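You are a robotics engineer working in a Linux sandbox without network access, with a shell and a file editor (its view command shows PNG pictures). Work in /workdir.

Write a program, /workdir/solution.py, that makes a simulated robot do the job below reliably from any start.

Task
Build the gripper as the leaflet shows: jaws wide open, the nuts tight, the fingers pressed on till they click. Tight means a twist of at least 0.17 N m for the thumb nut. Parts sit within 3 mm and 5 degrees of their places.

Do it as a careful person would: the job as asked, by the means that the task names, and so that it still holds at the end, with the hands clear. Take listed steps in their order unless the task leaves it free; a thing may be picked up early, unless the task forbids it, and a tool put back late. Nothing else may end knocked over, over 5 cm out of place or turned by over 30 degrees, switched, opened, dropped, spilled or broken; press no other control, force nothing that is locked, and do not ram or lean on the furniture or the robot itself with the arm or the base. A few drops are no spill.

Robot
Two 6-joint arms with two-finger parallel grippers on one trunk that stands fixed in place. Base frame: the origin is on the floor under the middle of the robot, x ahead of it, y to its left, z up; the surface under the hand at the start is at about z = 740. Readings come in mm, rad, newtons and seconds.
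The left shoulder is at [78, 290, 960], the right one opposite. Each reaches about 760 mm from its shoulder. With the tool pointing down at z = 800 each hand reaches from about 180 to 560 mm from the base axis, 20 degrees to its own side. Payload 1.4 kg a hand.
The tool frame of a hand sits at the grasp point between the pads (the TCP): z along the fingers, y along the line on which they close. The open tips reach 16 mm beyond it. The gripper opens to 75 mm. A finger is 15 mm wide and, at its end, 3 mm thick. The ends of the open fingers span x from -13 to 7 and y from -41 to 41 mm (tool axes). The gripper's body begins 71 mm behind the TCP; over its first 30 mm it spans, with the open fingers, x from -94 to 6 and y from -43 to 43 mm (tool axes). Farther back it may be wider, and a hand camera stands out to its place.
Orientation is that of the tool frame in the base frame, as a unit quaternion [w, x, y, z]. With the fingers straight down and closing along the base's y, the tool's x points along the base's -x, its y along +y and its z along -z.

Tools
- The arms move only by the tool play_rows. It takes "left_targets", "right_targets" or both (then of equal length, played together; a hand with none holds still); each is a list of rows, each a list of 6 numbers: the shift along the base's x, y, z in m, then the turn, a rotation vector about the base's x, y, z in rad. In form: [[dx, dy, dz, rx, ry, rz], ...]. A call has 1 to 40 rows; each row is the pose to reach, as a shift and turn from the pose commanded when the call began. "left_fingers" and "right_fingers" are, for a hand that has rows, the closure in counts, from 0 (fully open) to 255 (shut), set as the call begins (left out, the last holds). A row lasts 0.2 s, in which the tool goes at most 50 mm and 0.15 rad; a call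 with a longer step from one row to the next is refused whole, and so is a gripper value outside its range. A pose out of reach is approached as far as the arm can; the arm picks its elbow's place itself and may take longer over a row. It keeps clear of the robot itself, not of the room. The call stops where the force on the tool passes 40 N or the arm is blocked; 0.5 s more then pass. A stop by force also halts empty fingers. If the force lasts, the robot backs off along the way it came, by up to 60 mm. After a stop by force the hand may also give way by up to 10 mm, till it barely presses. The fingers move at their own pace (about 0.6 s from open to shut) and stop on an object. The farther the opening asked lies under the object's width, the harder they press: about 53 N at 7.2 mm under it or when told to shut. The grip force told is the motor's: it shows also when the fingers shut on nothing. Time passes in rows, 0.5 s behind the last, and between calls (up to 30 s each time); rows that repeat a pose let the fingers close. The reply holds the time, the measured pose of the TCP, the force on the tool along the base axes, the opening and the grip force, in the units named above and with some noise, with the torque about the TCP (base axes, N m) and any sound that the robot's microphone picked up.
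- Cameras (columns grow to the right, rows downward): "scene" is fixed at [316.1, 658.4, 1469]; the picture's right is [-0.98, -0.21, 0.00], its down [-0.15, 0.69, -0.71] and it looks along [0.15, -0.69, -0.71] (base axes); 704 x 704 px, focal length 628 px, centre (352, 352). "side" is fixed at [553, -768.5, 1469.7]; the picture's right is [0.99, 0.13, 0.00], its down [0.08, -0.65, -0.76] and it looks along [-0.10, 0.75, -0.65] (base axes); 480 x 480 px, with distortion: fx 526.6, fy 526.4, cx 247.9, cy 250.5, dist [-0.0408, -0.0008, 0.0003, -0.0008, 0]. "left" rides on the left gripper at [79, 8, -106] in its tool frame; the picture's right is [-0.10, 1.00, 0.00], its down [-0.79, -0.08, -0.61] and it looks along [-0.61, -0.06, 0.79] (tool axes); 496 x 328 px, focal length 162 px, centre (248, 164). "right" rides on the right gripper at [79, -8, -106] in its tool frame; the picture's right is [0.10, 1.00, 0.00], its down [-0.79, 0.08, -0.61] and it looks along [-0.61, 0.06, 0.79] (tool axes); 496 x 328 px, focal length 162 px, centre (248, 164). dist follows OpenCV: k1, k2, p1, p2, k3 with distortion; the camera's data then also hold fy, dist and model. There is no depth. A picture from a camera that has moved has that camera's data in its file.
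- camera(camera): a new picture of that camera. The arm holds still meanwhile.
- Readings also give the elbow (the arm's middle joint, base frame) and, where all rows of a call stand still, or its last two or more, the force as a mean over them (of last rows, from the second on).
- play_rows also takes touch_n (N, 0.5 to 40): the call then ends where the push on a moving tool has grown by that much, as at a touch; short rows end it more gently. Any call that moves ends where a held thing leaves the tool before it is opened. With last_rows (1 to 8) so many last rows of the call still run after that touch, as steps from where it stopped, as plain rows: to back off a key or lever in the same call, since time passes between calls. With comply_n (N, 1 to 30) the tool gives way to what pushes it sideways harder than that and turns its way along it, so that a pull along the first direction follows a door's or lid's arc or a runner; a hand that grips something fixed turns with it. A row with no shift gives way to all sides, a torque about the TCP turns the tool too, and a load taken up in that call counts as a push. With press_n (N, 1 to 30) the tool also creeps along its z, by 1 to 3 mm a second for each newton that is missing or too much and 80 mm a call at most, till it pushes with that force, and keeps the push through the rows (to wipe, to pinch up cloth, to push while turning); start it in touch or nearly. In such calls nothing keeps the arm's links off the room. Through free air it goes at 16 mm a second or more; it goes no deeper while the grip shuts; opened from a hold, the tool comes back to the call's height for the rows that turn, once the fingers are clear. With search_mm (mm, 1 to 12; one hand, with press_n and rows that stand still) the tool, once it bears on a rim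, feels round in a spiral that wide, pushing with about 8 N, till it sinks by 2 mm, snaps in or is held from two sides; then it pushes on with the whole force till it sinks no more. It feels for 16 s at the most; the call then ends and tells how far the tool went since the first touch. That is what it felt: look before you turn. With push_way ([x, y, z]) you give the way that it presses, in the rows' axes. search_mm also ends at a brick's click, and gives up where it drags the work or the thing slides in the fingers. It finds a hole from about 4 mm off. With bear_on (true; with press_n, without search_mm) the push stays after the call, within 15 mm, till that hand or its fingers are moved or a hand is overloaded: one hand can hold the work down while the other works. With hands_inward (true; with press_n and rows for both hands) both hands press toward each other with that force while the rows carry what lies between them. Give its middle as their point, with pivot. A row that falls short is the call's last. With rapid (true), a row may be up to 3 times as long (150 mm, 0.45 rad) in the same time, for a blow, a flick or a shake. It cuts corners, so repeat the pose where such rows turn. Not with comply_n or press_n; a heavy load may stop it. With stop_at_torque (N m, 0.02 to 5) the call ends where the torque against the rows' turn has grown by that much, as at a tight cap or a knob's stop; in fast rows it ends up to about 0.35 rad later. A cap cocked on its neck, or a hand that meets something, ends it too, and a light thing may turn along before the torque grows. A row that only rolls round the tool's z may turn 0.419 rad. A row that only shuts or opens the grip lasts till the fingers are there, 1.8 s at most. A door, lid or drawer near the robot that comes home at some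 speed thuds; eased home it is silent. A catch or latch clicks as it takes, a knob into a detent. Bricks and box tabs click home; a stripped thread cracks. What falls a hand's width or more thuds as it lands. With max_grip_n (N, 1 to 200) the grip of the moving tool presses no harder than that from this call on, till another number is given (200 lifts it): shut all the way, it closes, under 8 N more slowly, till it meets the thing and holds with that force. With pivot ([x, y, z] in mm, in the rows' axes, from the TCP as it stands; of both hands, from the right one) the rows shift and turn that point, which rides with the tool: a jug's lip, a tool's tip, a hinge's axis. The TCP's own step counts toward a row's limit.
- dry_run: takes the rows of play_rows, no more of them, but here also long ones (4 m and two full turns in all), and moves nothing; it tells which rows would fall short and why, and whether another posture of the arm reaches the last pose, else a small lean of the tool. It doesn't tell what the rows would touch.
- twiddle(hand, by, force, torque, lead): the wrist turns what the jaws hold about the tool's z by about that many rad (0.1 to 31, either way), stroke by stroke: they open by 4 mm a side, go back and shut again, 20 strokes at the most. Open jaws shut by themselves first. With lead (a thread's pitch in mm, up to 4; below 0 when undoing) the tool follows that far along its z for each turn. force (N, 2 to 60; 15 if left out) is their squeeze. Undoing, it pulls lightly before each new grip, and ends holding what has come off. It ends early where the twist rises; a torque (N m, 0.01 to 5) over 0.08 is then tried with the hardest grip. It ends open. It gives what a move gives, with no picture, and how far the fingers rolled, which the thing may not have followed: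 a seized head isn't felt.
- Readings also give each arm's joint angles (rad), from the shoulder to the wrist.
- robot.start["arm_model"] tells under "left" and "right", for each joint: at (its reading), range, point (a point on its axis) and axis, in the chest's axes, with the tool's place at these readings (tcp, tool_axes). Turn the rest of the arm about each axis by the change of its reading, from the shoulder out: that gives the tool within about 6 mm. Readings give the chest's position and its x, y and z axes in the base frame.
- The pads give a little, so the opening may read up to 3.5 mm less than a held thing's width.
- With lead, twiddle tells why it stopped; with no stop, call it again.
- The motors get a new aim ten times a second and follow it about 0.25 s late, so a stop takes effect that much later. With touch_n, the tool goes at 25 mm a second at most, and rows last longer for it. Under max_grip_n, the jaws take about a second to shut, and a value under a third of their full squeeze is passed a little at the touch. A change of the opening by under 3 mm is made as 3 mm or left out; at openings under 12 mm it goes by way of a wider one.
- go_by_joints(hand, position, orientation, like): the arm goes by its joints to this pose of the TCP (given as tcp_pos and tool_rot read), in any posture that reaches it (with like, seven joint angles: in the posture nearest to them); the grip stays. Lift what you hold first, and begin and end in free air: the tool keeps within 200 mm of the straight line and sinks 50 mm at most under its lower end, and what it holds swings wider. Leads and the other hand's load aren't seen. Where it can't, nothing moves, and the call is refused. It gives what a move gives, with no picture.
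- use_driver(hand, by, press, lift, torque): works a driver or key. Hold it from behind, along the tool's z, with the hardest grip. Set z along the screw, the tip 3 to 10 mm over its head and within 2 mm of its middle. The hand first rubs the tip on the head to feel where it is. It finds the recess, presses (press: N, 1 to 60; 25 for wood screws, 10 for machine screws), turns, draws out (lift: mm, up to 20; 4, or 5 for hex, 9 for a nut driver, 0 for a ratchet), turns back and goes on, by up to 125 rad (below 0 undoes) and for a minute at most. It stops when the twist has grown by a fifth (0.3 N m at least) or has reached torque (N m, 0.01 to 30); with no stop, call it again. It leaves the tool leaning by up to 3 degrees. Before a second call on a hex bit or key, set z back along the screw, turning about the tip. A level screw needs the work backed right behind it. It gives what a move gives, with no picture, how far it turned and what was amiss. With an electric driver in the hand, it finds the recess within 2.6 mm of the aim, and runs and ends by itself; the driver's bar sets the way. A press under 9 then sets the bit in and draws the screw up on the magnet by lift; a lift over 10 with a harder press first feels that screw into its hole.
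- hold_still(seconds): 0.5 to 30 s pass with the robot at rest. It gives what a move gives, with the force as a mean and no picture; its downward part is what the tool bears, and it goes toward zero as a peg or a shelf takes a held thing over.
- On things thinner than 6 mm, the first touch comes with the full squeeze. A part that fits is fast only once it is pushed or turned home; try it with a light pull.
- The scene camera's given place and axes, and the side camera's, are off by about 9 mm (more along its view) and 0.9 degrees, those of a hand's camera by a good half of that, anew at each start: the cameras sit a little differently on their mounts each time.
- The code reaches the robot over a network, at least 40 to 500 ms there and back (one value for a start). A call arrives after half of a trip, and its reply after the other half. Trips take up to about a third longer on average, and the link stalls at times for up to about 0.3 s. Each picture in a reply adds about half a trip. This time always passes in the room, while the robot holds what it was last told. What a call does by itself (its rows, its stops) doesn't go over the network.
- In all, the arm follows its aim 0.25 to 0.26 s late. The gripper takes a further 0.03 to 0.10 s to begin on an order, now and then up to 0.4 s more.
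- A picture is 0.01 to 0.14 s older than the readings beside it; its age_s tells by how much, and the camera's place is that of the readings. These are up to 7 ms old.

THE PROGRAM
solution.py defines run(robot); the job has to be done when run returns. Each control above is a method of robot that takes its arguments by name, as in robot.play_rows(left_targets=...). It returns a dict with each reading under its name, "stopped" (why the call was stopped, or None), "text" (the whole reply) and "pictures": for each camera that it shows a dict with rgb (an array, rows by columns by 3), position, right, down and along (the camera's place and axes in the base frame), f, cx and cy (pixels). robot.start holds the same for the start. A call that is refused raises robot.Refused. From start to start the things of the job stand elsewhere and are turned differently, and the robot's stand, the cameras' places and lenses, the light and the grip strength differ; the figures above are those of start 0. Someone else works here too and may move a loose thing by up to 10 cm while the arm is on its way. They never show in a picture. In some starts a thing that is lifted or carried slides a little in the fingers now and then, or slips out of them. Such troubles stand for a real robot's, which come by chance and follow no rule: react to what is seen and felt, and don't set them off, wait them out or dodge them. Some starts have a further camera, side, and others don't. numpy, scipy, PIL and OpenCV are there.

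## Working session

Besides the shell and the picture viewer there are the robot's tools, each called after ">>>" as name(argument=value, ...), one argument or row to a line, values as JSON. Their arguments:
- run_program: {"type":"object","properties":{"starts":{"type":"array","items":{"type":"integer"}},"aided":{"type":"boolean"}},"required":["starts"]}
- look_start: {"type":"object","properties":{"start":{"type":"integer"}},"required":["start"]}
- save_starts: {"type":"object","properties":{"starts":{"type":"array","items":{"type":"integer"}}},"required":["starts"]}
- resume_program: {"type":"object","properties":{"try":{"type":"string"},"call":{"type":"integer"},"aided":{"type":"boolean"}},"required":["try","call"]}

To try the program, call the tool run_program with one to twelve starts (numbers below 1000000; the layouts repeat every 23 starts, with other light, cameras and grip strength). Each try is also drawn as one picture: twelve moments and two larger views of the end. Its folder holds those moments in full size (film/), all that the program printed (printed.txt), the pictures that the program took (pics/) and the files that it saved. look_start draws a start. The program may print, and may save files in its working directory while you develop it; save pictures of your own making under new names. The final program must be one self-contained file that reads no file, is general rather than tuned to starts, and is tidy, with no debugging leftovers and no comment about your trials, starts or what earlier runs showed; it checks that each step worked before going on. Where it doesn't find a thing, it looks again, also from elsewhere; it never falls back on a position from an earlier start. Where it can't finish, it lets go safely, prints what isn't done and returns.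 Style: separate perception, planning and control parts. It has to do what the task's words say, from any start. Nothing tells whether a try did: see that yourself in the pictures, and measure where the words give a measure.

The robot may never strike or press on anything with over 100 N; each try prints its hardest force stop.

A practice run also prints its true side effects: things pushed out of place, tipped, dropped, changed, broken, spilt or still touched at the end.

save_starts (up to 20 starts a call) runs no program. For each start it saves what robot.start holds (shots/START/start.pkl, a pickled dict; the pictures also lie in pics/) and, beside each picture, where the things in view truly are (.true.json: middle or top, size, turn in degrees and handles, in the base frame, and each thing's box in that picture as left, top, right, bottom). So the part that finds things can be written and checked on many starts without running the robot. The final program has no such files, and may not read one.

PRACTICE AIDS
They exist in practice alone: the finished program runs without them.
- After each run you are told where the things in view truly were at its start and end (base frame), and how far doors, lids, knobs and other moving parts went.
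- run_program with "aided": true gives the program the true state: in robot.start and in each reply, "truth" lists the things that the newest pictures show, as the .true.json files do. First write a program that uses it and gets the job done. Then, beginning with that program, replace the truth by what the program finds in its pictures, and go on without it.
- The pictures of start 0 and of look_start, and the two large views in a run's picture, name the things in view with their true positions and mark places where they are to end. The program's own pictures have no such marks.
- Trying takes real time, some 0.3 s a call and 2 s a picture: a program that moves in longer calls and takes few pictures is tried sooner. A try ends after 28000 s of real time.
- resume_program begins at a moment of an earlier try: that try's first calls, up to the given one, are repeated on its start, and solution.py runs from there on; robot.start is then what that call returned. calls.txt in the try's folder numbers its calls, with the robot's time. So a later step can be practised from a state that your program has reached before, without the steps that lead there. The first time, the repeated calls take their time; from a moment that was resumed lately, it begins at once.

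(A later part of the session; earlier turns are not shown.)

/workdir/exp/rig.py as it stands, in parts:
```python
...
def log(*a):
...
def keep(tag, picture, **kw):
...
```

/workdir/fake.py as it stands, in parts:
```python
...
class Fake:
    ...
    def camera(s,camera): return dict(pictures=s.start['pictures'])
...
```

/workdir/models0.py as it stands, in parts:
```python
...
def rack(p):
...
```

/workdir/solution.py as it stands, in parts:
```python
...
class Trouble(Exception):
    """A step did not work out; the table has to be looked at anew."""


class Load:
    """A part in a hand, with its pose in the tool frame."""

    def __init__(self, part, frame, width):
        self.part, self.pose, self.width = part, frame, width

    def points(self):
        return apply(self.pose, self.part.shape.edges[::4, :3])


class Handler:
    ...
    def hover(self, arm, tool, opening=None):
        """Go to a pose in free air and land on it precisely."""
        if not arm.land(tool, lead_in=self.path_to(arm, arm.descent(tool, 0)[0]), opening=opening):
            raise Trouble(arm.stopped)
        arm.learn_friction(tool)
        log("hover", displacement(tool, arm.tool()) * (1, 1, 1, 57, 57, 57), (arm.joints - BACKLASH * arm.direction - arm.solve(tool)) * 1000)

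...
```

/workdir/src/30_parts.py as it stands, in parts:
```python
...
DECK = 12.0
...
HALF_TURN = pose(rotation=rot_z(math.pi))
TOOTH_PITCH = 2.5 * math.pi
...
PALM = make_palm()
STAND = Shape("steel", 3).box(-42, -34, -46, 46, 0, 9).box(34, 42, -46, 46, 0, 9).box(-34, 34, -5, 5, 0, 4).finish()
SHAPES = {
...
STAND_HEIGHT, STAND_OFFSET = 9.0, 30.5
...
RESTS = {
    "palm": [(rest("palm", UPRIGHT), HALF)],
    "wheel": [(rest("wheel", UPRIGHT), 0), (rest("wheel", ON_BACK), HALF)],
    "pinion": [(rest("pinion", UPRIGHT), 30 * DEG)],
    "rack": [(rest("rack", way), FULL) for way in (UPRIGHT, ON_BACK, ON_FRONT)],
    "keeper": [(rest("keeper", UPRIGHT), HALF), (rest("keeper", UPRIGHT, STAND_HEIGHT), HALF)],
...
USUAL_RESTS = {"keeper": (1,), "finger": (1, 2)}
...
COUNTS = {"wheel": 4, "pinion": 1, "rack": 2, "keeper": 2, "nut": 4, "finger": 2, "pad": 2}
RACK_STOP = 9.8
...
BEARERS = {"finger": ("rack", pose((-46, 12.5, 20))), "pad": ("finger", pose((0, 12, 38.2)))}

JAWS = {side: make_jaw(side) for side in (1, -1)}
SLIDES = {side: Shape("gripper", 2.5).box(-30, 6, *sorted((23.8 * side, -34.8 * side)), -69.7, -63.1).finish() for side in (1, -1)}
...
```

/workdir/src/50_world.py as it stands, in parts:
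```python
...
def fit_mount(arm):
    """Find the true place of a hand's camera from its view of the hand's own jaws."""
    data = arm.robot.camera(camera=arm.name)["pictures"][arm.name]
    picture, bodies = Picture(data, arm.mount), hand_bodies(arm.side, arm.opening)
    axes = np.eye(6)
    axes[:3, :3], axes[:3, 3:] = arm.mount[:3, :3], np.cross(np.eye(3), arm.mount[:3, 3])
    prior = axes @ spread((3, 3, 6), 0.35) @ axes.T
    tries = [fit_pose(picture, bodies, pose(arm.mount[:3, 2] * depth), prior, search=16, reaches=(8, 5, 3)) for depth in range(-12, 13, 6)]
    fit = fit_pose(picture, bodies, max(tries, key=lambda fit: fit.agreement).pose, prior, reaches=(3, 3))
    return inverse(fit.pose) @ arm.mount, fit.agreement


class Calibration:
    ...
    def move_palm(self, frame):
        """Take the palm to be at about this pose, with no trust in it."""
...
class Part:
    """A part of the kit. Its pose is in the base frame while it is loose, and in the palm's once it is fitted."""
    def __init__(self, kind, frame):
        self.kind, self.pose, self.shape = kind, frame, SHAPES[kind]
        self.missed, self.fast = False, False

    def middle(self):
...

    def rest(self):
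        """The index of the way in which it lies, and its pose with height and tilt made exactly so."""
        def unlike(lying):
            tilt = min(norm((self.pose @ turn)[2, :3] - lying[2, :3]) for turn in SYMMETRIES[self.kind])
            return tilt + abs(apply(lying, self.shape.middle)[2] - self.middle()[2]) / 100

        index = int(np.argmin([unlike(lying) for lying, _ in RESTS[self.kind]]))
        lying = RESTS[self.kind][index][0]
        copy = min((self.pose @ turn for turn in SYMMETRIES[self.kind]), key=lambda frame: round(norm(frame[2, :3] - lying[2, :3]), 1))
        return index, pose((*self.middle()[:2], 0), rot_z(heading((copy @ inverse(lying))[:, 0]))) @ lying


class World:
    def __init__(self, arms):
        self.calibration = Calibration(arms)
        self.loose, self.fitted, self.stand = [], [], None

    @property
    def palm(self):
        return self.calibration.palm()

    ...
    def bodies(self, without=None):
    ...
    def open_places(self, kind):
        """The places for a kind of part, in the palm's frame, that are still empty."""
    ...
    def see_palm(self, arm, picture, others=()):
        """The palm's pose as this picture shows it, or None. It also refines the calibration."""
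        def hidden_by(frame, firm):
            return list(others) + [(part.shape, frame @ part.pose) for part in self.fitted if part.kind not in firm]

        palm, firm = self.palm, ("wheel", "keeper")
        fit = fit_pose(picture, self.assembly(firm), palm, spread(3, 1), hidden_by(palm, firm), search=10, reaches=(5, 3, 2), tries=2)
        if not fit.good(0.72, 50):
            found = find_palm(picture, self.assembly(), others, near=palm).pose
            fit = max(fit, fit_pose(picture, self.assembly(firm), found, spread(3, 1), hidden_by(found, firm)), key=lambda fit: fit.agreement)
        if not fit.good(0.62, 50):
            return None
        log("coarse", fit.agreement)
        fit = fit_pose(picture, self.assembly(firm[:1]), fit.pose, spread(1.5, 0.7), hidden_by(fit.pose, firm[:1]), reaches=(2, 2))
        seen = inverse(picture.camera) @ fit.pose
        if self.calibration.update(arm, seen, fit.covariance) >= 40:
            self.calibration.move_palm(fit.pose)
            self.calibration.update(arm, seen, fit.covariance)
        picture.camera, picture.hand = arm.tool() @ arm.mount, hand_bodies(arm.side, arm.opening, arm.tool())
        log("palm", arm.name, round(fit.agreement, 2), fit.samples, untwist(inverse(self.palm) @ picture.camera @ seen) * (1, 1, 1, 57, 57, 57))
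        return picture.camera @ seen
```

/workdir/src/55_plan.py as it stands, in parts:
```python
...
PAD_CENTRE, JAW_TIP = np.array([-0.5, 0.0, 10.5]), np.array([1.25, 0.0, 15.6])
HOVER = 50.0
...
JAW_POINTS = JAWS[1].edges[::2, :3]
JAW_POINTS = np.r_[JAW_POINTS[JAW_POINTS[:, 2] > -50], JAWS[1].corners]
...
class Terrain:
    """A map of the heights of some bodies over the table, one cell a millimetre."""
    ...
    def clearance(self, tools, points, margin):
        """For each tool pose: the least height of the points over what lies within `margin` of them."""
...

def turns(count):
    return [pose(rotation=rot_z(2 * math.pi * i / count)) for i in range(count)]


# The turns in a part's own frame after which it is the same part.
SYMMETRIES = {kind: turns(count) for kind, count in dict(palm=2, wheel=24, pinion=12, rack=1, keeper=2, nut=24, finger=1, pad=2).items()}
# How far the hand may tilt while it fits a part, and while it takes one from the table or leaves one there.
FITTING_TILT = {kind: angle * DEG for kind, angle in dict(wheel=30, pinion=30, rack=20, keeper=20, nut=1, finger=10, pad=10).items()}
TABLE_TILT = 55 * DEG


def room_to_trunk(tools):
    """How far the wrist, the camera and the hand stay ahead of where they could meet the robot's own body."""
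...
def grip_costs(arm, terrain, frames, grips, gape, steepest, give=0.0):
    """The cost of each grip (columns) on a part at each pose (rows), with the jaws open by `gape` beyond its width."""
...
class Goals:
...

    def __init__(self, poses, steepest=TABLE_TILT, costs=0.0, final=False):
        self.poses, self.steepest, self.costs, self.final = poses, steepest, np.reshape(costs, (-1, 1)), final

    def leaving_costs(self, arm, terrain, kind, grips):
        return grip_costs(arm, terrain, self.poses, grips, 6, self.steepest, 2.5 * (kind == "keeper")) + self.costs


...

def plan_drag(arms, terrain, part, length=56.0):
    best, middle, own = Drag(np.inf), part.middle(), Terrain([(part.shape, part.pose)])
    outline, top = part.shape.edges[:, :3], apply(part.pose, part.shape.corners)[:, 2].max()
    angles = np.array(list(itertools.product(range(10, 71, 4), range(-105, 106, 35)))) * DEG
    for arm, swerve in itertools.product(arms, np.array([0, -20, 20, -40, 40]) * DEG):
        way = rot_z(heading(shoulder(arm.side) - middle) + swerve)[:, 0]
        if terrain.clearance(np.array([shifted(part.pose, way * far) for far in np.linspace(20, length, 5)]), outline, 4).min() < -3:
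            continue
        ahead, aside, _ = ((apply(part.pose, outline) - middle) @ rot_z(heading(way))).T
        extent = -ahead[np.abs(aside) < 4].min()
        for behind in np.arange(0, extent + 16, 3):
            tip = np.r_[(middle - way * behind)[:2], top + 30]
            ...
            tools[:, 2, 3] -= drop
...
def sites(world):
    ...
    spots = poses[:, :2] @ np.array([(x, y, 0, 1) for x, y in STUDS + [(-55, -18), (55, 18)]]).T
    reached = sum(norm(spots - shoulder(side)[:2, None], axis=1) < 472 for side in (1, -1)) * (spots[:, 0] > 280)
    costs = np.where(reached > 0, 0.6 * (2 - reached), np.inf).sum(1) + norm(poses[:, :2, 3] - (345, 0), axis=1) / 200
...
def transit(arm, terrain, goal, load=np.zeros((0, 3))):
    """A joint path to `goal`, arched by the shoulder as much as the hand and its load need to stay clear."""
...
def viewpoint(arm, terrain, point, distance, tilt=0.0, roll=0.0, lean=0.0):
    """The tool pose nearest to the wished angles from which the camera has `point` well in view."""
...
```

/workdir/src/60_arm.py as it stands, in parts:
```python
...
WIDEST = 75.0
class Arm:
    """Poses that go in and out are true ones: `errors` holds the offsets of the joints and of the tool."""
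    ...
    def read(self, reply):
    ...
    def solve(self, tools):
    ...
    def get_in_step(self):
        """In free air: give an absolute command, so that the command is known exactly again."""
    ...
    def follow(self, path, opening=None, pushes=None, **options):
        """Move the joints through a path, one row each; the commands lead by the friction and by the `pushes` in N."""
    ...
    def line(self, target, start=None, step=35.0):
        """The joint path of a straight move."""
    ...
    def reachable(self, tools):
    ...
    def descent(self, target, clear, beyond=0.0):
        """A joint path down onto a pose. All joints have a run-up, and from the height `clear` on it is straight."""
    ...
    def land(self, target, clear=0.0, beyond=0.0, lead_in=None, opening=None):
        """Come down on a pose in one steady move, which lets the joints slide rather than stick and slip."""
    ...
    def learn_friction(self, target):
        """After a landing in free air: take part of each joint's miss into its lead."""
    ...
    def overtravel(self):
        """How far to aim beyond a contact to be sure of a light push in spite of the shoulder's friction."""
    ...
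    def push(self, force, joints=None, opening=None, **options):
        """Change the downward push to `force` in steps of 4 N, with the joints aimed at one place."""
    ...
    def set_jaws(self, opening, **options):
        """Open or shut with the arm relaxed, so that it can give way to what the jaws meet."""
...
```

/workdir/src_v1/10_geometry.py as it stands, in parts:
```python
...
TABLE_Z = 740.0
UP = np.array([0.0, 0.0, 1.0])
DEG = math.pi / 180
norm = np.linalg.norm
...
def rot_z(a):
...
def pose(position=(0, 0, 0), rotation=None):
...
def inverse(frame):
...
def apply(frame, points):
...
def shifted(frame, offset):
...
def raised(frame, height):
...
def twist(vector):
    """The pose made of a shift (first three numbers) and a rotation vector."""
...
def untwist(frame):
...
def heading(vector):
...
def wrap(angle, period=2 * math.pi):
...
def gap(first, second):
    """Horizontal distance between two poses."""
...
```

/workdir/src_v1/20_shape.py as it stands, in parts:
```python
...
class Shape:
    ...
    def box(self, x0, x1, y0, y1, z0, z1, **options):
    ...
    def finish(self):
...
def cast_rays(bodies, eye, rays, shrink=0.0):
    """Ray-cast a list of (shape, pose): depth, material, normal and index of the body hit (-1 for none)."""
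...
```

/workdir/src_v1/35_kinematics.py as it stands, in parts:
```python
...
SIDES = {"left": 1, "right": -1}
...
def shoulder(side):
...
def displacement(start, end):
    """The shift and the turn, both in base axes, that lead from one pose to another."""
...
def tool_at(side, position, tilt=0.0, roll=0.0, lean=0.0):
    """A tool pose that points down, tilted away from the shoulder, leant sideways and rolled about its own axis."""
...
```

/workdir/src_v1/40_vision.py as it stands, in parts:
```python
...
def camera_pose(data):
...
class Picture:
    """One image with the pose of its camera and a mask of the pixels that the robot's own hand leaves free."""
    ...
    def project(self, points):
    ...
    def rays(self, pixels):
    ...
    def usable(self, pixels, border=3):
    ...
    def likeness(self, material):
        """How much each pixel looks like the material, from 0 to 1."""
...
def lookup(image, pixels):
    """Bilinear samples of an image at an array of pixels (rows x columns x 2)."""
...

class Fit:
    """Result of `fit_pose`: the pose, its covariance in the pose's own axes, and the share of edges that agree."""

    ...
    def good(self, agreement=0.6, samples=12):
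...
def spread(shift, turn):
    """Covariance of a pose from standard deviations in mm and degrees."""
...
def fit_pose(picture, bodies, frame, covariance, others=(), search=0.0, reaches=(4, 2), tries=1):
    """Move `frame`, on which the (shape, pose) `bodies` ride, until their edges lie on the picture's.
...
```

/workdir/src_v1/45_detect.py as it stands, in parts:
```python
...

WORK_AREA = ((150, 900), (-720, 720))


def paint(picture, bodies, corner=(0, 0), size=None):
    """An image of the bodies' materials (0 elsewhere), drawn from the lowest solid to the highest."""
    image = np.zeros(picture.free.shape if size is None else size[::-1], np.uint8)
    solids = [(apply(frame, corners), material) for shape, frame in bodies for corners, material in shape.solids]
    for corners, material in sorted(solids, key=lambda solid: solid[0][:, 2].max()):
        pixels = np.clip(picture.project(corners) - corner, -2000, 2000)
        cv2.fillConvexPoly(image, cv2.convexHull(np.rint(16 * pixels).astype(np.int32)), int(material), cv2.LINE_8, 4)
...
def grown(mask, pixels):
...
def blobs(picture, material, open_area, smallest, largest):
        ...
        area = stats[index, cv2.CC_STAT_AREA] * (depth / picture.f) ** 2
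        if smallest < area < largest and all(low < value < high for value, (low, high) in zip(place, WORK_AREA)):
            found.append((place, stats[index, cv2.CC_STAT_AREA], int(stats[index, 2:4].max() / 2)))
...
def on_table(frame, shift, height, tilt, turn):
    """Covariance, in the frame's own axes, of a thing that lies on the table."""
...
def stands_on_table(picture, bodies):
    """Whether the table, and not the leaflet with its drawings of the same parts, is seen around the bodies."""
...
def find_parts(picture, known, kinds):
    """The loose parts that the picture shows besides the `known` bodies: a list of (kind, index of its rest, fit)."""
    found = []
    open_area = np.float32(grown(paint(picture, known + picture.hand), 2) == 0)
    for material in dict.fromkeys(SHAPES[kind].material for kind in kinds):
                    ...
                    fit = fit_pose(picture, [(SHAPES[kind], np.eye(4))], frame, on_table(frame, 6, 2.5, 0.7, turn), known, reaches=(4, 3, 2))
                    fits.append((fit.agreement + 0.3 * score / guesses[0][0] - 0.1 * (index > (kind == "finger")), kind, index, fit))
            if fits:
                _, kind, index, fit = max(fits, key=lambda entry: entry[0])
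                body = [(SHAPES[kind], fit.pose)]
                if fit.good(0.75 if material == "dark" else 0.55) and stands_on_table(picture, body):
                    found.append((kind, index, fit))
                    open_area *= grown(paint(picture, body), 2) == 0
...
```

View /workdir/v/a.png

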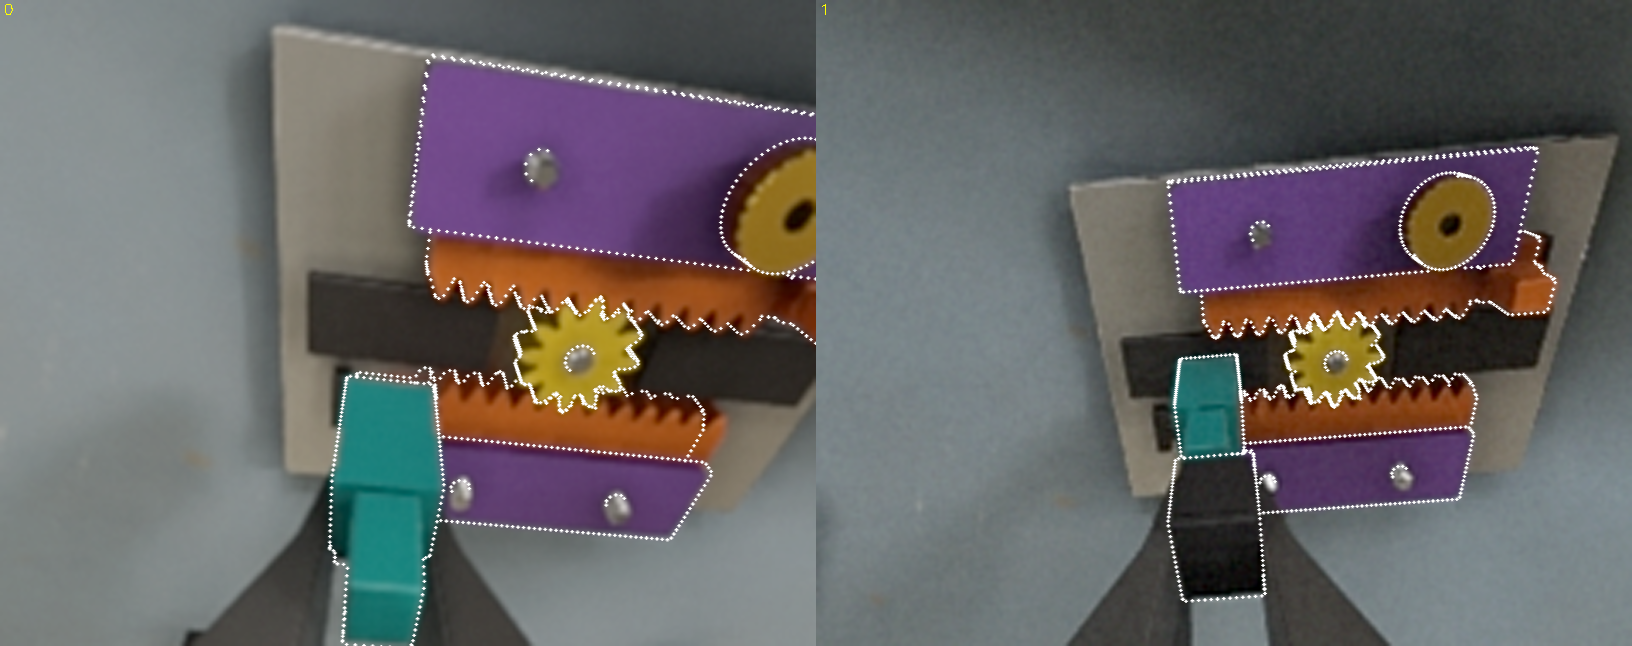

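```bash
cd /workdir; python3 - <<'E'
p='src/40_vision.py';s=open(p).read()
s=s.replace('''class Fit:
''','''def look_at(picture, shape, frame, others):
    """The share of a body that the picture can show, and how much that share looks like the body's material."""
    corners = apply(frame, shape.corners)
    if apply(inverse(picture.camera), corners)[:, 2].min() < 20:
        return 0.0, 0.0
    eye, pixels = picture.camera[:3, 3], picture.project(corners)
    grid = np.stack(np.meshgrid(*np.linspace(pixels.min(0), pixels.max(0), 24).T), -1).reshape(-1, 2)
    grid = grid[cast_rays([(shape, frame)], eye, picture.rays(grid), 1.0)[3] == 0]
    seen = picture.usable(grid) & (cast_rays([(shape, frame)] + list(others) + picture.hand, eye, picture.rays(grid))[3] == 0)
    if not seen.any():
        return 0.0, 0.0
    return seen.mean(), lookup(picture.likeness(shape.material), grid[seen][None]).mean()


class Fit:
''')
open(p,'w').write(s)

p='src/45_detect.py';s=open(p).read()
s=s.replace("WORK_AREA = ((150, 900), (-720, 720))","WORK_AREA = ((150, 900), (-720, 720))\nCOARSEST = 2.4  # mm per pixel")
s=s.replace("if smallest < area < largest and all(","if smallest < area < largest and depth < COARSEST * picture.f and all(")
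s=s.replace('''"""The loose parts that the picture shows besides the `known` bodies: a list of (kind, index of its rest, fit)."""
    found = []
    open_area = np.float32(grown(paint(picture, known + picture.hand), 2) == 0)''','''"""The loose parts that the picture shows besides the `known` bodies: a list of (kind, fit)."""
    found = []
    open_area = np.float32(grown(paint(picture, known + picture.hand), 2) == 0)''')
s=s.replace("fits.append((fit.agreement + 0.3 * score / guesses[0][0] - 0.1 * (index > (kind == \"finger\")), kind, index, fit))",
 "usual = index in USUAL_RESTS.get(kind, (0,))\n                    fits.append((fit.agreement + 0.3 * score / guesses[0][0] + 0.15 * usual, kind, fit))")
s=s.replace("_, kind, index, fit = max(fits","_, kind, fit = max(fits")
s=s.replace('''                if fit.good(0.75 if material == "dark" else 0.55) and stands_on_table(picture, body):
                    found.append((kind, index, fit))''','''                if fit.good(0.75 if material == "dark" else 0.55) and look_at(picture, *body[0], ())[0] > 0.7 and stands_on_table(picture, body):
                    found.append((kind, fit))''')
s=s.replace('''    solids = [(apply(frame, corners), material) for shape, frame in bodies for corners, material in shape.solids]
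''','''    solids = [(apply(frame, corners), material) for shape, frame in bodies for corners, material in shape.solids
              if apply(inverse(picture.camera) @ frame, corners)[:, 2].max() > 0]
''')
open(p,'w').write(s)

p='src/50_world.py';s=open(p).read()
a=s.index("    def rest(self):");b=s.index("class World:")
s=s[:a]+'''    def rest(self):
        """The index of the way in which it lies, and the turn of its own frame with which it lies so."""
        def unlike(index, turn):
            lying = RESTS[self.kind][index][0]
            tilt = norm((self.pose @ turn)[2, :3] - lying[2, :3])
            return round(tilt + abs(apply(lying, self.shape.middle)[2] - self.middle()[2]) / 100, 3)

        return min(itertools.product(range(len(RESTS[self.kind])), SYMMETRIES[self.kind]), key=lambda pair: unlike(*pair))

    def lay(self, frame):
        """Take it to lie on the table as near to this pose as it can."""
        self.pose = frame
        index, turn = self.rest()
        lying = RESTS[self.kind][index][0] @ inverse(turn)
        self.pose = pose((*self.middle()[:2], 0), rot_z(heading((frame @ inverse(lying))[:, 0]))) @ lying
        return self


'''+s[b:]
s=s.replace("self.missed, self.fast = False, False","self.missed, self.fast = False, kind not in (\"nut\", \"finger\", \"pad\")")
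s=s.rstrip()+'''

    def see_lying(self, picture, part, others):
        """Fit a loose part near its known place; None unless it is there."""
        index, _ = part.rest()
        scale = picture.f / max(apply(inverse(picture.camera), part.middle())[2], 1)
        others = self.bodies(part) + list(others)
        if scale < 1 / COARSEST or look_at(picture, part.shape, part.pose, others)[0] < 0.5:
            return None
        doubt = on_table(part.pose, 10, 5 if part.kind == "keeper" else 2, 0.5, 8 if RESTS[part.kind][index][1] else 0.01)
        fit = fit_pose(picture, [(part.shape, np.eye(4))], part.pose, doubt, others, search=min(24, 22 * scale), reaches=(6, 4, 2), tries=3)
        part.missed = not fit.good(0.6) or look_at(picture, part.shape, fit.pose, others)[1] < 0.3
        if part.missed:
            log("missed", part.kind, part.middle(), fit.agreement, fit.samples, look_at(picture, part.shape, fit.pose, others))
            return None
        if part.kind == "keeper" and index == 1 and self.stand is not None:
            self.stand = shifted(self.stand, (fit.pose - part.pose)[:3, 3] * (1, 1, 0))
        part.lay(fit.pose)
        return fit

    def see_loose(self, picture, others=()):
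        """Bring the loose parts up to date with a picture. Gives the fits of the known parts that it shows."""
        fits = {part: self.see_lying(picture, part, others) for part in self.loose}
        for kinds in ([kind for kind in COUNTS if kind != "pad"], ["pad"]):
            known = [body for body in self.bodies() if not any(part.missed and body[1] is part.pose for part in self.loose)]
            for kind, fit in find_parts(picture, known + [(PALM_SURROUND, self.palm)] + list(others), kinds):
                self.add(Part(kind, fit.pose).lay(fit.pose), fits)
            self.place_stand()
        return fits

    def add(self, new, fits):
        """Take in a part that was found; it replaces one of its kind that cannot be where it was thought to be."""
        kin = [part for part in self.loose if part.kind == new.kind]
        complete = len(kin) + sum(part.kind == new.kind for part in self.fitted) >= COUNTS[new.kind]
        doubtful = [part for part in kin if part in fits and not fits[part] and (gap(part.pose, new.pose) < 30 or complete and part.missed)]
        log("found", new.kind, new.rest()[0], new.middle(), len(doubtful))
        if doubtful:
            self.loose.remove(min(doubtful, key=lambda part: gap(part.pose, new.pose)))
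        self.loose.append(new)

    def place_stand(self):
        """The stand is under the two keepers as long as they lie side by side."""
        keepers = [part for part in self.loose if part.kind == "keeper"]
        if len(keepers) == 2 and abs(gap(keepers[0].pose, keepers[1].pose) - 2 * STAND_OFFSET) < 6:
            across = keepers[1].middle() - keepers[0].middle()
            self.stand = pose((*(keepers[0].middle() + across / 2)[:2], TABLE_Z), rot_z(heading(across) + math.pi / 2))
            for keeper in keepers:
                keeper.pose[2, 3] = TABLE_Z + STAND_HEIGHT

    def see_fitted(self, picture, palm, part, others=(), slack=1.0):
        """Fit a part on the palm near its known place; the fit's pose is in the palm's frame."""
        doubt = {"pinion": spread(0.15 * slack, (0.1, 0.1, 8)), "rack": spread((3, 0.4 * slack, 0.2 * slack), (0.3, 0.2, 0.3)),
                 "finger": spread((2, 0.7 * slack, 0.7 * slack), slack)}.get(part.kind, spread(0.4 * slack, 0.4 * slack))
        others = [(PALM, palm)] + [(each.shape, palm @ each.pose) for each in self.fitted if each is not part] + list(others)
        fit = fit_pose(picture, [(part.shape, np.eye(4))], palm @ part.pose, doubt, others,
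                       search=14 * (part.kind == "rack"), reaches=(4, 3, 2), tries=3)
        fit.share, fit.likeness = look_at(picture, part.shape, fit.pose, others)
        fit.pose = inverse(palm) @ fit.pose
        log("fitted", part.kind, fit.agreement, fit.samples, fit.share, fit.likeness, untwist(inverse(part.pose) @ fit.pose) * (1, 1, 1, 57, 57, 57))
        return fit

    def slide_rack(self, rack, x):
        """A rack's place with the tenon end `x` nearer to its stop than in the middle; what it bears moves along."""
        side = np.sign(rack.pose[1, 3])
        offset = np.array([side * x - rack.pose[0, 3], 0, 0])
        for part in self.fitted:
            if part is rack or part.kind in BEARERS and part.pose[0, 3] * side > 0:
                part.pose = shifted(part.pose, offset)


def travel_of(rack):
    """How far out a rack in the palm's frame is; the jaws are wide open at RACK_STOP."""
    return rack[0, 3] * np.sign(rack[1, 3])


'''
s=s.replace('''        log("coarse", fit.agreement)\n''','')
open(p,'w').write(s)

p='src/30_parts.py';s=open(p).read()
s=s.replace("STAND = Shape(","PALM_SURROUND = Shape(\"steel\", 50).box(-96, 96, -70, 70, 0, 30).finish()\nSTAND = Shape(")
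s=s.replace('''JAWS = {''','''
def turns(count):
    return [pose(rotation=rot_z(2 * math.pi * i / count)) for i in range(count)]


# The turns in a part's own frame after which it is the same part.
SYMMETRIES = {kind: turns(count) for kind, count in dict(palm=2, wheel=24, pinion=12, rack=1, keeper=2, nut=24, finger=1, pad=2).items()}

JAWS = {''',1)
open(p,'w').write(s)
p='src/55_plan.py';s=open(p).read()
a=s.index("def turns(count):");b=s.index("# How far the hand may tilt")
s=s[:a].rstrip()+"\n\n"+s[b:]
s=s.replace("def __init__(self, poses, steepest=TABLE_TILT, costs=0.0, final=False):\n        self.poses, self.steepest, self.costs, self.final = poses, steepest, np.reshape(costs, (-1, 1)), final\n",
"def __init__(self, poses, steepest=TABLE_TILT, costs=0.0, final=False):\n        self.poses, self.steepest, self.costs, self.final = np.array(poses), steepest, np.reshape(costs, (-1, 1)), final\n")
s=s.replace('''        return grip_costs(arm, terrain, self.poses, grips, 6, self.steepest, 2.5 * (kind == "keeper")) + self.costs
''','''        costs = grip_costs(arm, terrain, self.poses, grips, 6, self.steepest, 2.5 * (kind == "keeper")) + self.costs
        if self.final and kind == "nut":
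            costs[norm(self.poses[:, :2, 3] - shoulder(arm.side)[:2], axis=1) > TURNING_REACH] = np.inf
        return costs
''')
s=s.replace("TABLE_TILT = 55 * DEG\n","TABLE_TILT = 55 * DEG\n# Up to this distance from its shoulder a hand that points straight down can roll through its whole range.\nTURNING_REACH = 482.0\n")
s=s.replace("axis=1) < 472 for side","axis=1) < TURNING_REACH - 12 for side")
s=s.replace("length=56.0","length=66.0")
open(p,'w').write(s)
E
cat > src/70_skills.py <<'E'
# ======================================================================================
# Control, part 2: looking, picking, putting down and dragging.
# ======================================================================================

CALIBRATION_VIEWS = [(230, 0, 0, 0), (200, 0, 60, 0), (200, 0, -60, 0), (170, 30, 0, 20), (170, 30, 0, -20), (170, 0, 0, 0)]
SEARCH_PLACES = [(x, y) for x in (330, 480, 640) for y in (0, 220, -220, 440, -440)]
PAD_GIVE = 1.4


class Trouble(Exception):
    """A step did not work out; the table has to be looked at anew."""


class Replan(Exception):
    """A close look showed that the plan for a step does not fit."""


class Load:
    """A part in a hand, with its pose in the tool frame."""

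    def __init__(self, arm, part, frame):
        self.arm, self.part, self.pose, self.width = arm, part, frame, arm.opening

    def body(self):
        return self.part.shape, self.arm.tool() @ self.pose

    def points(self):
        return apply(self.pose, self.part.shape.edges[::4, :3])

    def tool_for(self, frame):
        return frame @ inverse(self.pose)

    def slipped_out(self):
        return self.arm.opening < self.width - 3


class Handler:
    """Both arms, what they know of the table, and the part that one of them holds."""

    def __init__(self, robot):
        self.robot = robot
        self.arms = [Arm(robot, name) for name in SIDES]
        self.arms[0].partner, self.arms[1].partner = self.arms[::-1]
        self.world = World(self.arms)
        self.load, self.scene_correction = None, np.eye(4)

    def terrain(self, without=None):
        return Terrain(self.world.bodies(self.load.part if self.load else without))

    def check(self, done, arm):
        if self.load and self.load.slipped_out():
            raise Trouble(f"the {self.load.part.kind} slipped out")
        if not done:
            raise Trouble(arm.stopped or "a pose was out of reach")

    def path_to(self, arm, goal):
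        if arm.partner.tool()[0, 3] > 230:
            self.park(arm.partner)
        arm.get_in_step()
        return transit(arm, self.terrain(), goal, *([self.load.points()] if self.load else []))

    def travel(self, arm, tool, opening=None):
        path = self.path_to(arm, arm.solve(tool))
        self.check(arm.follow(path + path[-1:], opening), arm)

    def hover(self, arm, tool, opening=None):
        """Go to a pose in free air and land on it precisely."""
        path = arm.descent(tool, 0)
        if not path:
            raise Replan
        self.check(arm.land(tool, lead_in=self.path_to(arm, path[0]), opening=opening), arm)
        arm.learn_friction(tool)
        log("hover", displacement(tool, arm.tool()) * (1, 1, 1, 57, 57, 57))

    def rise(self, arm):
        self.check(arm.follow(arm.line(raised(arm.tool(), HOVER), step=20)), arm)

    def park(self, arm):
        if arm.tool()[0, 3] > 200:
            arm.get_in_step()
            arm.follow(transit(arm, self.terrain(), arm.solve(tool_at(arm.side, (170, 525 * arm.side, 950)))), WIDEST)

    def view(self, arm, point, *wishes):
        """A picture of a point by the arm's camera, or None if it has no viewpoint for that."""
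        tool = viewpoint(arm, self.terrain(), point, *wishes)
        if tool is None:
            return None
        self.travel(arm, tool, WIDEST)
        return arm.picture()

    def scene(self):
        for arm in self.arms:
            self.park(arm)
        data = self.robot.camera(camera="scene")["pictures"]["scene"]
        return Picture(data, self.scene_correction @ camera_pose(data))

    def calibrate(self, arm, views):
        """Look at the palm from several sides. Tells how many of the pictures showed it."""
        seen = 0
        for distance, *angles in views:
            picture = self.view(arm, self.world.palm[:3, 3] + DECK * UP, distance, *np.array(angles) * DEG)
            seen += picture is not None and self.world.see_palm(arm, picture) is not None
        log("errors", arm.name, seen, arm.errors * np.r_[[1000] * 6, 1, 1, 1, 57, 57, 57], self.world.calibration.state[:3])
        return seen

    def search(self, enough, near=None):
        """Look over the table with the hands' cameras, beginning near a place, until there is `enough`."""
        for place in sorted(SEARCH_PLACES, key=lambda place: -place[1] if near is None else norm(near[:2] - place)):
            arm = self.arms[int(place[1] < 0)]
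            picture = None if enough(None) else self.view(arm, np.r_[place, TABLE_Z], 240)
            if picture is not None:
                keep("search", picture, arm=arm.name)
                enough(picture)

    def see_closely(self, arm, part):
        """The part's pose as the hand's camera shows it, and the camera's place. The neighbours are seen too."""
        picture, expected = arm.picture(), part.pose
        if part.kind == "palm" or part in self.world.fitted:
            palm = self.see_palm(arm, picture)
            frame = palm if part.kind == "palm" else palm @ self.world.see_fitted(picture, palm, part).pose
            return frame, picture.camera[:3, 3]
        fit = self.world.see_loose(picture)[part]
        keep("part", picture, arm=arm.name, bodies=[(p.kind, fit.pose if fit and p is part else p.pose) for p in self.world.loose])
        if fit is None:
            if part not in self.world.loose:
                raise Replan
            self.world.loose.remove(part)
            raise Trouble(f"the {part.kind} is not where it was")
        log("part", part.kind, fit.agreement, fit.samples, displacement(expected, fit.pose) * (1, 1, 1, 57, 57, 57))
        return fit.pose, picture.camera[:3, 3]

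    def see_palm(self, arm, picture):
        palm = self.world.see_palm(arm, picture, [self.load.body()] if self.load else [])
        if palm is None:
            keep("nopalm", picture, arm=arm.name, bodies=[("palm", self.world.palm)])
            raise Trouble("the palm is not seen")
        return palm

    def see_load(self, picture):
        """Refine the pose of the part in the jaws; if it seems to have slid, search more widely."""
        load, tool = self.load, self.load.arm.tool()
        pads, offset = tool @ pose(PAD_CENTRE), inverse(pose(PAD_CENTRE)) @ load.pose
        body, flat = [(load.part.shape, offset)], load.part.kind in ("wheel", "pinion", "nut", "pad")
        fit = fit_pose(picture, body, pads, spread((1.2, 0.25, 0.4 if flat else 1.5), (0.3, 1.0, 0.3)), reaches=(3, 2, 2))
        log("load", fit.agreement, fit.samples, untwist(inverse(pads) @ fit.pose) * (1, 1, 1, 57, 57, 57))
        if not fit.good(0.75):
            slid = fit_pose(picture, body, pads, spread((4, 0.25, 4), (0.3, 6, 0.3)), search=10, reaches=(5, 3, 2), tries=3)
            log("slid?", slid.agreement, slid.samples, untwist(inverse(pads) @ slid.pose) * (1, 1, 1, 57, 57, 57))
            if slid.agreement > fit.agreement + 0.15:
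                fit = slid
        if fit.good(0.7):
            load.pose = inverse(tool) @ fit.pose @ offset

    def take(self, part, move):
        """Shut the jaws on a part."""
        arm, grip = move.arm, move.grip
        loose = part in self.world.loose
        if loose:
            part.pose = move.start
        self.hover(arm, raised(move.start @ grip.tool, HOVER), WIDEST)
        frame, eye = self.see_closely(arm, part)
        if part.kind == "palm" and frame[:3, 0] @ move.start[:3, 0] < 0:
            frame = frame @ HALF_TURN
        if gap(frame, move.start) > 25 or loose and np.isinf(grip_costs(arm, self.terrain(part), [part.pose], [grip], 12, TABLE_TILT, 0.5)):
            raise Replan
        lowest = apply(move.start @ grip.tool, JAW_POINTS)[:, 2].min() - TABLE_Z
        for _ in range(4):
            target = frame @ grip.tool
            self.check(arm.land(target, clear=14, beyond=arm.overtravel() * (lowest < 2.5), opening=grip.width + 14), arm)
            rise = arm.tool()[2, 3] - target[2, 3] + lowest
            if lowest < 2.5 and abs(rise) < 7:
                sight = apply(frame, part.shape.middle) - eye
                frame = shifted(frame, sight * rise / sight[2])
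            miss = target[:3, :3].T @ displacement(frame @ grip.tool, arm.tool())[:3]
            log("landed", rise, miss, arm.force)
            if abs(miss[1]) < 3 and norm(miss[::2]) < 2.2:
                break
        if norm(miss) > 7:
            raise Trouble(f"the jaws did not get around the {part.kind}")
        arm.set_jaws(0, max_grip_n=200)
        log("closed", arm.opening, grip.width)
        if abs(arm.opening + PAD_GIVE - grip.width) > 3:
            raise Trouble(f"the jaws did not shut on the {part.kind} as they should")
        offset = untwist(inverse(frame @ grip.tool) @ arm.tool()) * (1, 0, 1, 0, 1, 0)
        self.load = Load(arm, part, inverse(grip.tool @ twist(offset)))
        if loose:
            self.world.loose.remove(part)

    def let_go(self):
        load, self.load = self.load, None
        load.arm.set_jaws(load.width + 9)
        self.rise(load.arm)

    def put_down(self, goal):
        load, arm, part = self.load, self.load.arm, self.load.part
        self.hover(arm, raised(load.tool_for(goal), 30))
        picture = arm.picture()
        if part.kind != "palm":
            self.see_load(picture)
            self.world.see_loose(picture, [load.body()])
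        keep("load", picture, arm=arm.name, bodies=[(part.kind, load.body()[1])])
        if self.terrain().clearance(goal[None], part.shape.edges[:, :3], 6)[0] < -2:
            raise Trouble("the spot is not free")
        self.check(arm.land(load.tool_for(goal), beyond=0.7 * arm.overtravel()), arm)
        log("put", displacement(goal, load.body()[1]) * (1, 1, 1, 57, 57, 57), arm.force)
        part.lay(pose(load.body()[1][:3, 3], goal[:3, :3]))
        if part.kind == "palm":
            self.world.calibration.move_palm(part.pose)
        else:
            self.world.loose.append(part)
        self.let_go()

    def drag(self, part, plan):
        """Draw a part that no grip reaches towards the robot, with the shut jaws lightly pressed down behind or on it."""
        arm, expected = plan.arm, part.pose
        self.hover(arm, raised(plan.tool, 45), 36)
        frame, _ = self.see_closely(arm, part)
        plan = plan_drag([arm], self.terrain(part), part)
        if plan is None or gap(frame, expected) > 25:
            raise Replan
        self.hover(arm, raised(plan.tool, 25), 0)
        self.check(arm.land(plan.tool, clear=10, beyond=0.7 * arm.overtravel()), arm)
        log("hook", displacement(plan.tool, arm.tool()) * (1, 1, 1, 57, 57, 57), arm.force)
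        path = arm.line(shifted(plan.tool, plan.shift), plan.tool, step=4)
        self.check(arm.follow(path, pushes=[3] * len(path)), arm)
        log("dragged", displacement(shifted(plan.tool, plan.shift), arm.tool()) * (1, 1, 1, 57, 57, 57), arm.force)
        part.pose = shifted(part.pose, 0.85 * plan.shift)
        self.check(arm.follow(arm.line(raised(shifted(arm.tool(), -0.1 * plan.shift), 20), step=10)), arm)
        self.hover(arm, raised(arm.tool(), 30), WIDEST)
        self.see_closely(arm, part)


E
cat > src/75_fitting.py <<'E'
# ======================================================================================
# Control, part 3: fitting parts to the palm.
# ======================================================================================

# Height over its seat at which a part first needs to be in line, and at which it is clear of everything.
ENTRY = {"wheel": (11.8, 30), "pinion": (13.5, 18), "rack": (12, 17), "keeper": (15.6, 20), "nut": (9.0, 14), "finger": (14.9, 19), "pad": (22.8, 27)}
DITHER = [(0, 0), (0, 0), (0.9, 0), (-0.9, 0), (0, 0.9), (0, -0.9)]
STROKE, THREAD_PITCH = 1.8, 1.0
NUT_TWIST = 0.27  # N m; the task asks for 0.17


class Fitter(Handler):
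    def aim(self, place):
        """Look at the held part and its place. Gives the palm's pose and the place as it suits the parts around it."""
        world, load = self.world, self.load
        picture = load.arm.picture()
        palm = self.see_palm(load.arm, picture)
        self.see_load(picture)
        keep("both", picture, arm=load.arm.name, bodies=[("palm", palm), (load.part.kind, load.body()[1])] + [(p.kind, palm @ p.pose) for p in world.fitted])
        kind = load.part.kind
        if kind == "rack":
            mate = ([part for part in world.fitted if part.kind == "rack"] or [part for part in world.fitted if part.kind == "pinion"])[0]
            found = world.see_fitted(picture, palm, mate, [load.body()]).pose
            x = travel_of(found) if mate.kind == "rack" else 6.3 + wrap(2.7 - 15 * wrap(heading(found[:, 0]), 30 * DEG), TOOTH_PITCH)
            log("rack x", x)
            place = pose((min(x, RACK_STOP - 0.7) * np.sign(place[1, 3]), *place[1:3, 3]), place[:3, :3])
        elif kind in BEARERS:
            bearer, offset = BEARERS[kind]
            host = min((part for part in world.fitted if part.kind == bearer), key=lambda part: gap(part.pose @ offset, place))
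            fit = world.see_fitted(picture, palm, host, [load.body()])
            if fit.good(0.3):
                place, host.pose = fit.pose @ inverse(host.pose) @ place, fit.pose
        return palm, place

    def height_over(self, seat):
        return (inverse(seat) @ self.load.body()[1])[2, 3]

    def peck(self, place):
        """Come down on the place, looking anew after each miss, until the held part has entered. Gives the place and its seat."""
        load, arm = self.load, self.load.arm
        entry, clear = ENTRY[load.part.kind]
        depth = 1.7 if load.part.kind == "nut" else 3.5
        self.hover(arm, raised(load.tool_for(self.world.palm @ place), clear + 5))
        palm, place = self.aim(place)
        for dither in DITHER:
            seat = palm @ place
            above = load.tool_for(raised(shifted(seat, (*dither, 0)), entry))
            self.check(arm.land(above, clear - entry, beyond=arm.overtravel()), arm)
            log("peck", displacement(place, inverse(palm) @ load.body()[1]) * (1, 1, 1, 57, 57, 57), arm.force)
            if self.height_over(seat) > entry - 6:
                palm, place = self.aim(place)
                log("seen", displacement(place, inverse(palm) @ load.body()[1]) * (1, 1, 1, 57, 57, 57))
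            if self.height_over(palm @ place) < entry - depth:
                return place, palm @ place
        raise Trouble(f"the {load.part.kind} did not enter")

    def lower(self, seat, push):
        """Bring the held part straight down to its seat with a push of so many N. Tells how far above it ends."""
        arm = self.load.arm
        path = arm.line(raised(arm.tool(), -max(self.height_over(seat), 0)), step=5)
        pushes = list(np.linspace(arm.pushing or 4, push, len(path) + 1)) + [push]
        self.check(arm.follow(path + path[-1:] * 2, pushes=pushes), arm)
        log("lowered", push, displacement(seat, self.load.body()[1]) * (1, 1, 1, 57, 57, 57), arm.force)
        return self.height_over(seat)

    def insert(self, place):
        """Fit the held part at a place in the palm's frame."""
        load, arm, part = self.load, self.load.arm, self.load.part
        if part.kind == "nut":
            copies = np.array([place @ turn for turn in SYMMETRIES["nut"]])
            place = copies[np.nanargmin(np.abs(arm.solve(load.tool_for(self.world.palm @ copies))[:, 5] + STROKE - 0.2))]
        place, seat = self.peck(place)
        if part.kind == "nut":
            self.turn_nut(load.body()[1][:3, 3], arm.tool(), STROKE - arm.joints[5], 6)
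        elif part.kind in BEARERS:
            self.press_home(seat)
        elif all(self.lower(seat, push) > 2.5 for push in (6, 11)):
            raise Trouble(f"the {part.kind} did not go all the way down")
        part.pose = place
        self.world.fitted.append(part)
        if part.kind == "rack" and not self.world.open_places("rack"):
            self.push_out(part)
        if part.kind == "nut":
            self.load = None
            self.screw(arm, part)
        else:
            self.let_go()
        self.verify(arm, part)

    def press_home(self, seat):
        arm, part = self.load.arm, self.load.part
        self.lower(seat, 6)
        joints = arm.solve(raised(arm.tool(), -max(self.height_over(seat), 0)))
        for force in (12, 16, 20, 24, 28):
            done = arm.push(force, joints)
            log("press", force, displacement(seat, self.load.body()[1]) * (1, 1, 1, 57, 57, 57), arm.force, arm.heard)
            if arm.heard:
                part.fast = True
                return
            if not done or gap(seat, self.load.body()[1]) > 7:
                break
        part.fast = part.kind == "pad" and self.height_over(seat) < 2
        if not part.fast:
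            raise Trouble(f"the {part.kind} did not click")

    def push_out(self, rack):
        """With the jaws on a rack or on what it bears: slide it to its stop."""
        arm, palm = self.load.arm, self.world.palm
        way = palm[:3, 0] * np.sign(rack.pose[1, 3]) * (RACK_STOP + 1.5 - travel_of(rack.pose))
        arm.push(0)
        path = arm.line(shifted(arm.tool(), way), step=1.5)
        self.check(arm.follow(path + path[-1:]), arm)
        for each in self.world.fitted:
            if each.kind == "rack":
                self.world.slide_rack(each, RACK_STOP - 0.3)

    def turn_nut(self, centre, start, angle, push, **options):
        """Turn the tool from `start` clockwise about the vertical through `centre`, quickly but for both ends."""
        arm = self.arms[int(self.turning.side < 0)]
        count = 3 + int(abs(angle) / 0.2)
        shares = np.linspace(0, 1, count + 1)[1:]
        shares = shares - 0.1 * np.sin(2 * math.pi * shares)
        path = arm.reachable([pose(centre, rot_z(-angle * share)) @ pose(-centre) @ start for share in shares])
        return arm.follow(path + path[-1:], pushes=[push] * (len(path) + 1), rapid=True, **options)
E
echo
```

```text
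(no output)
```

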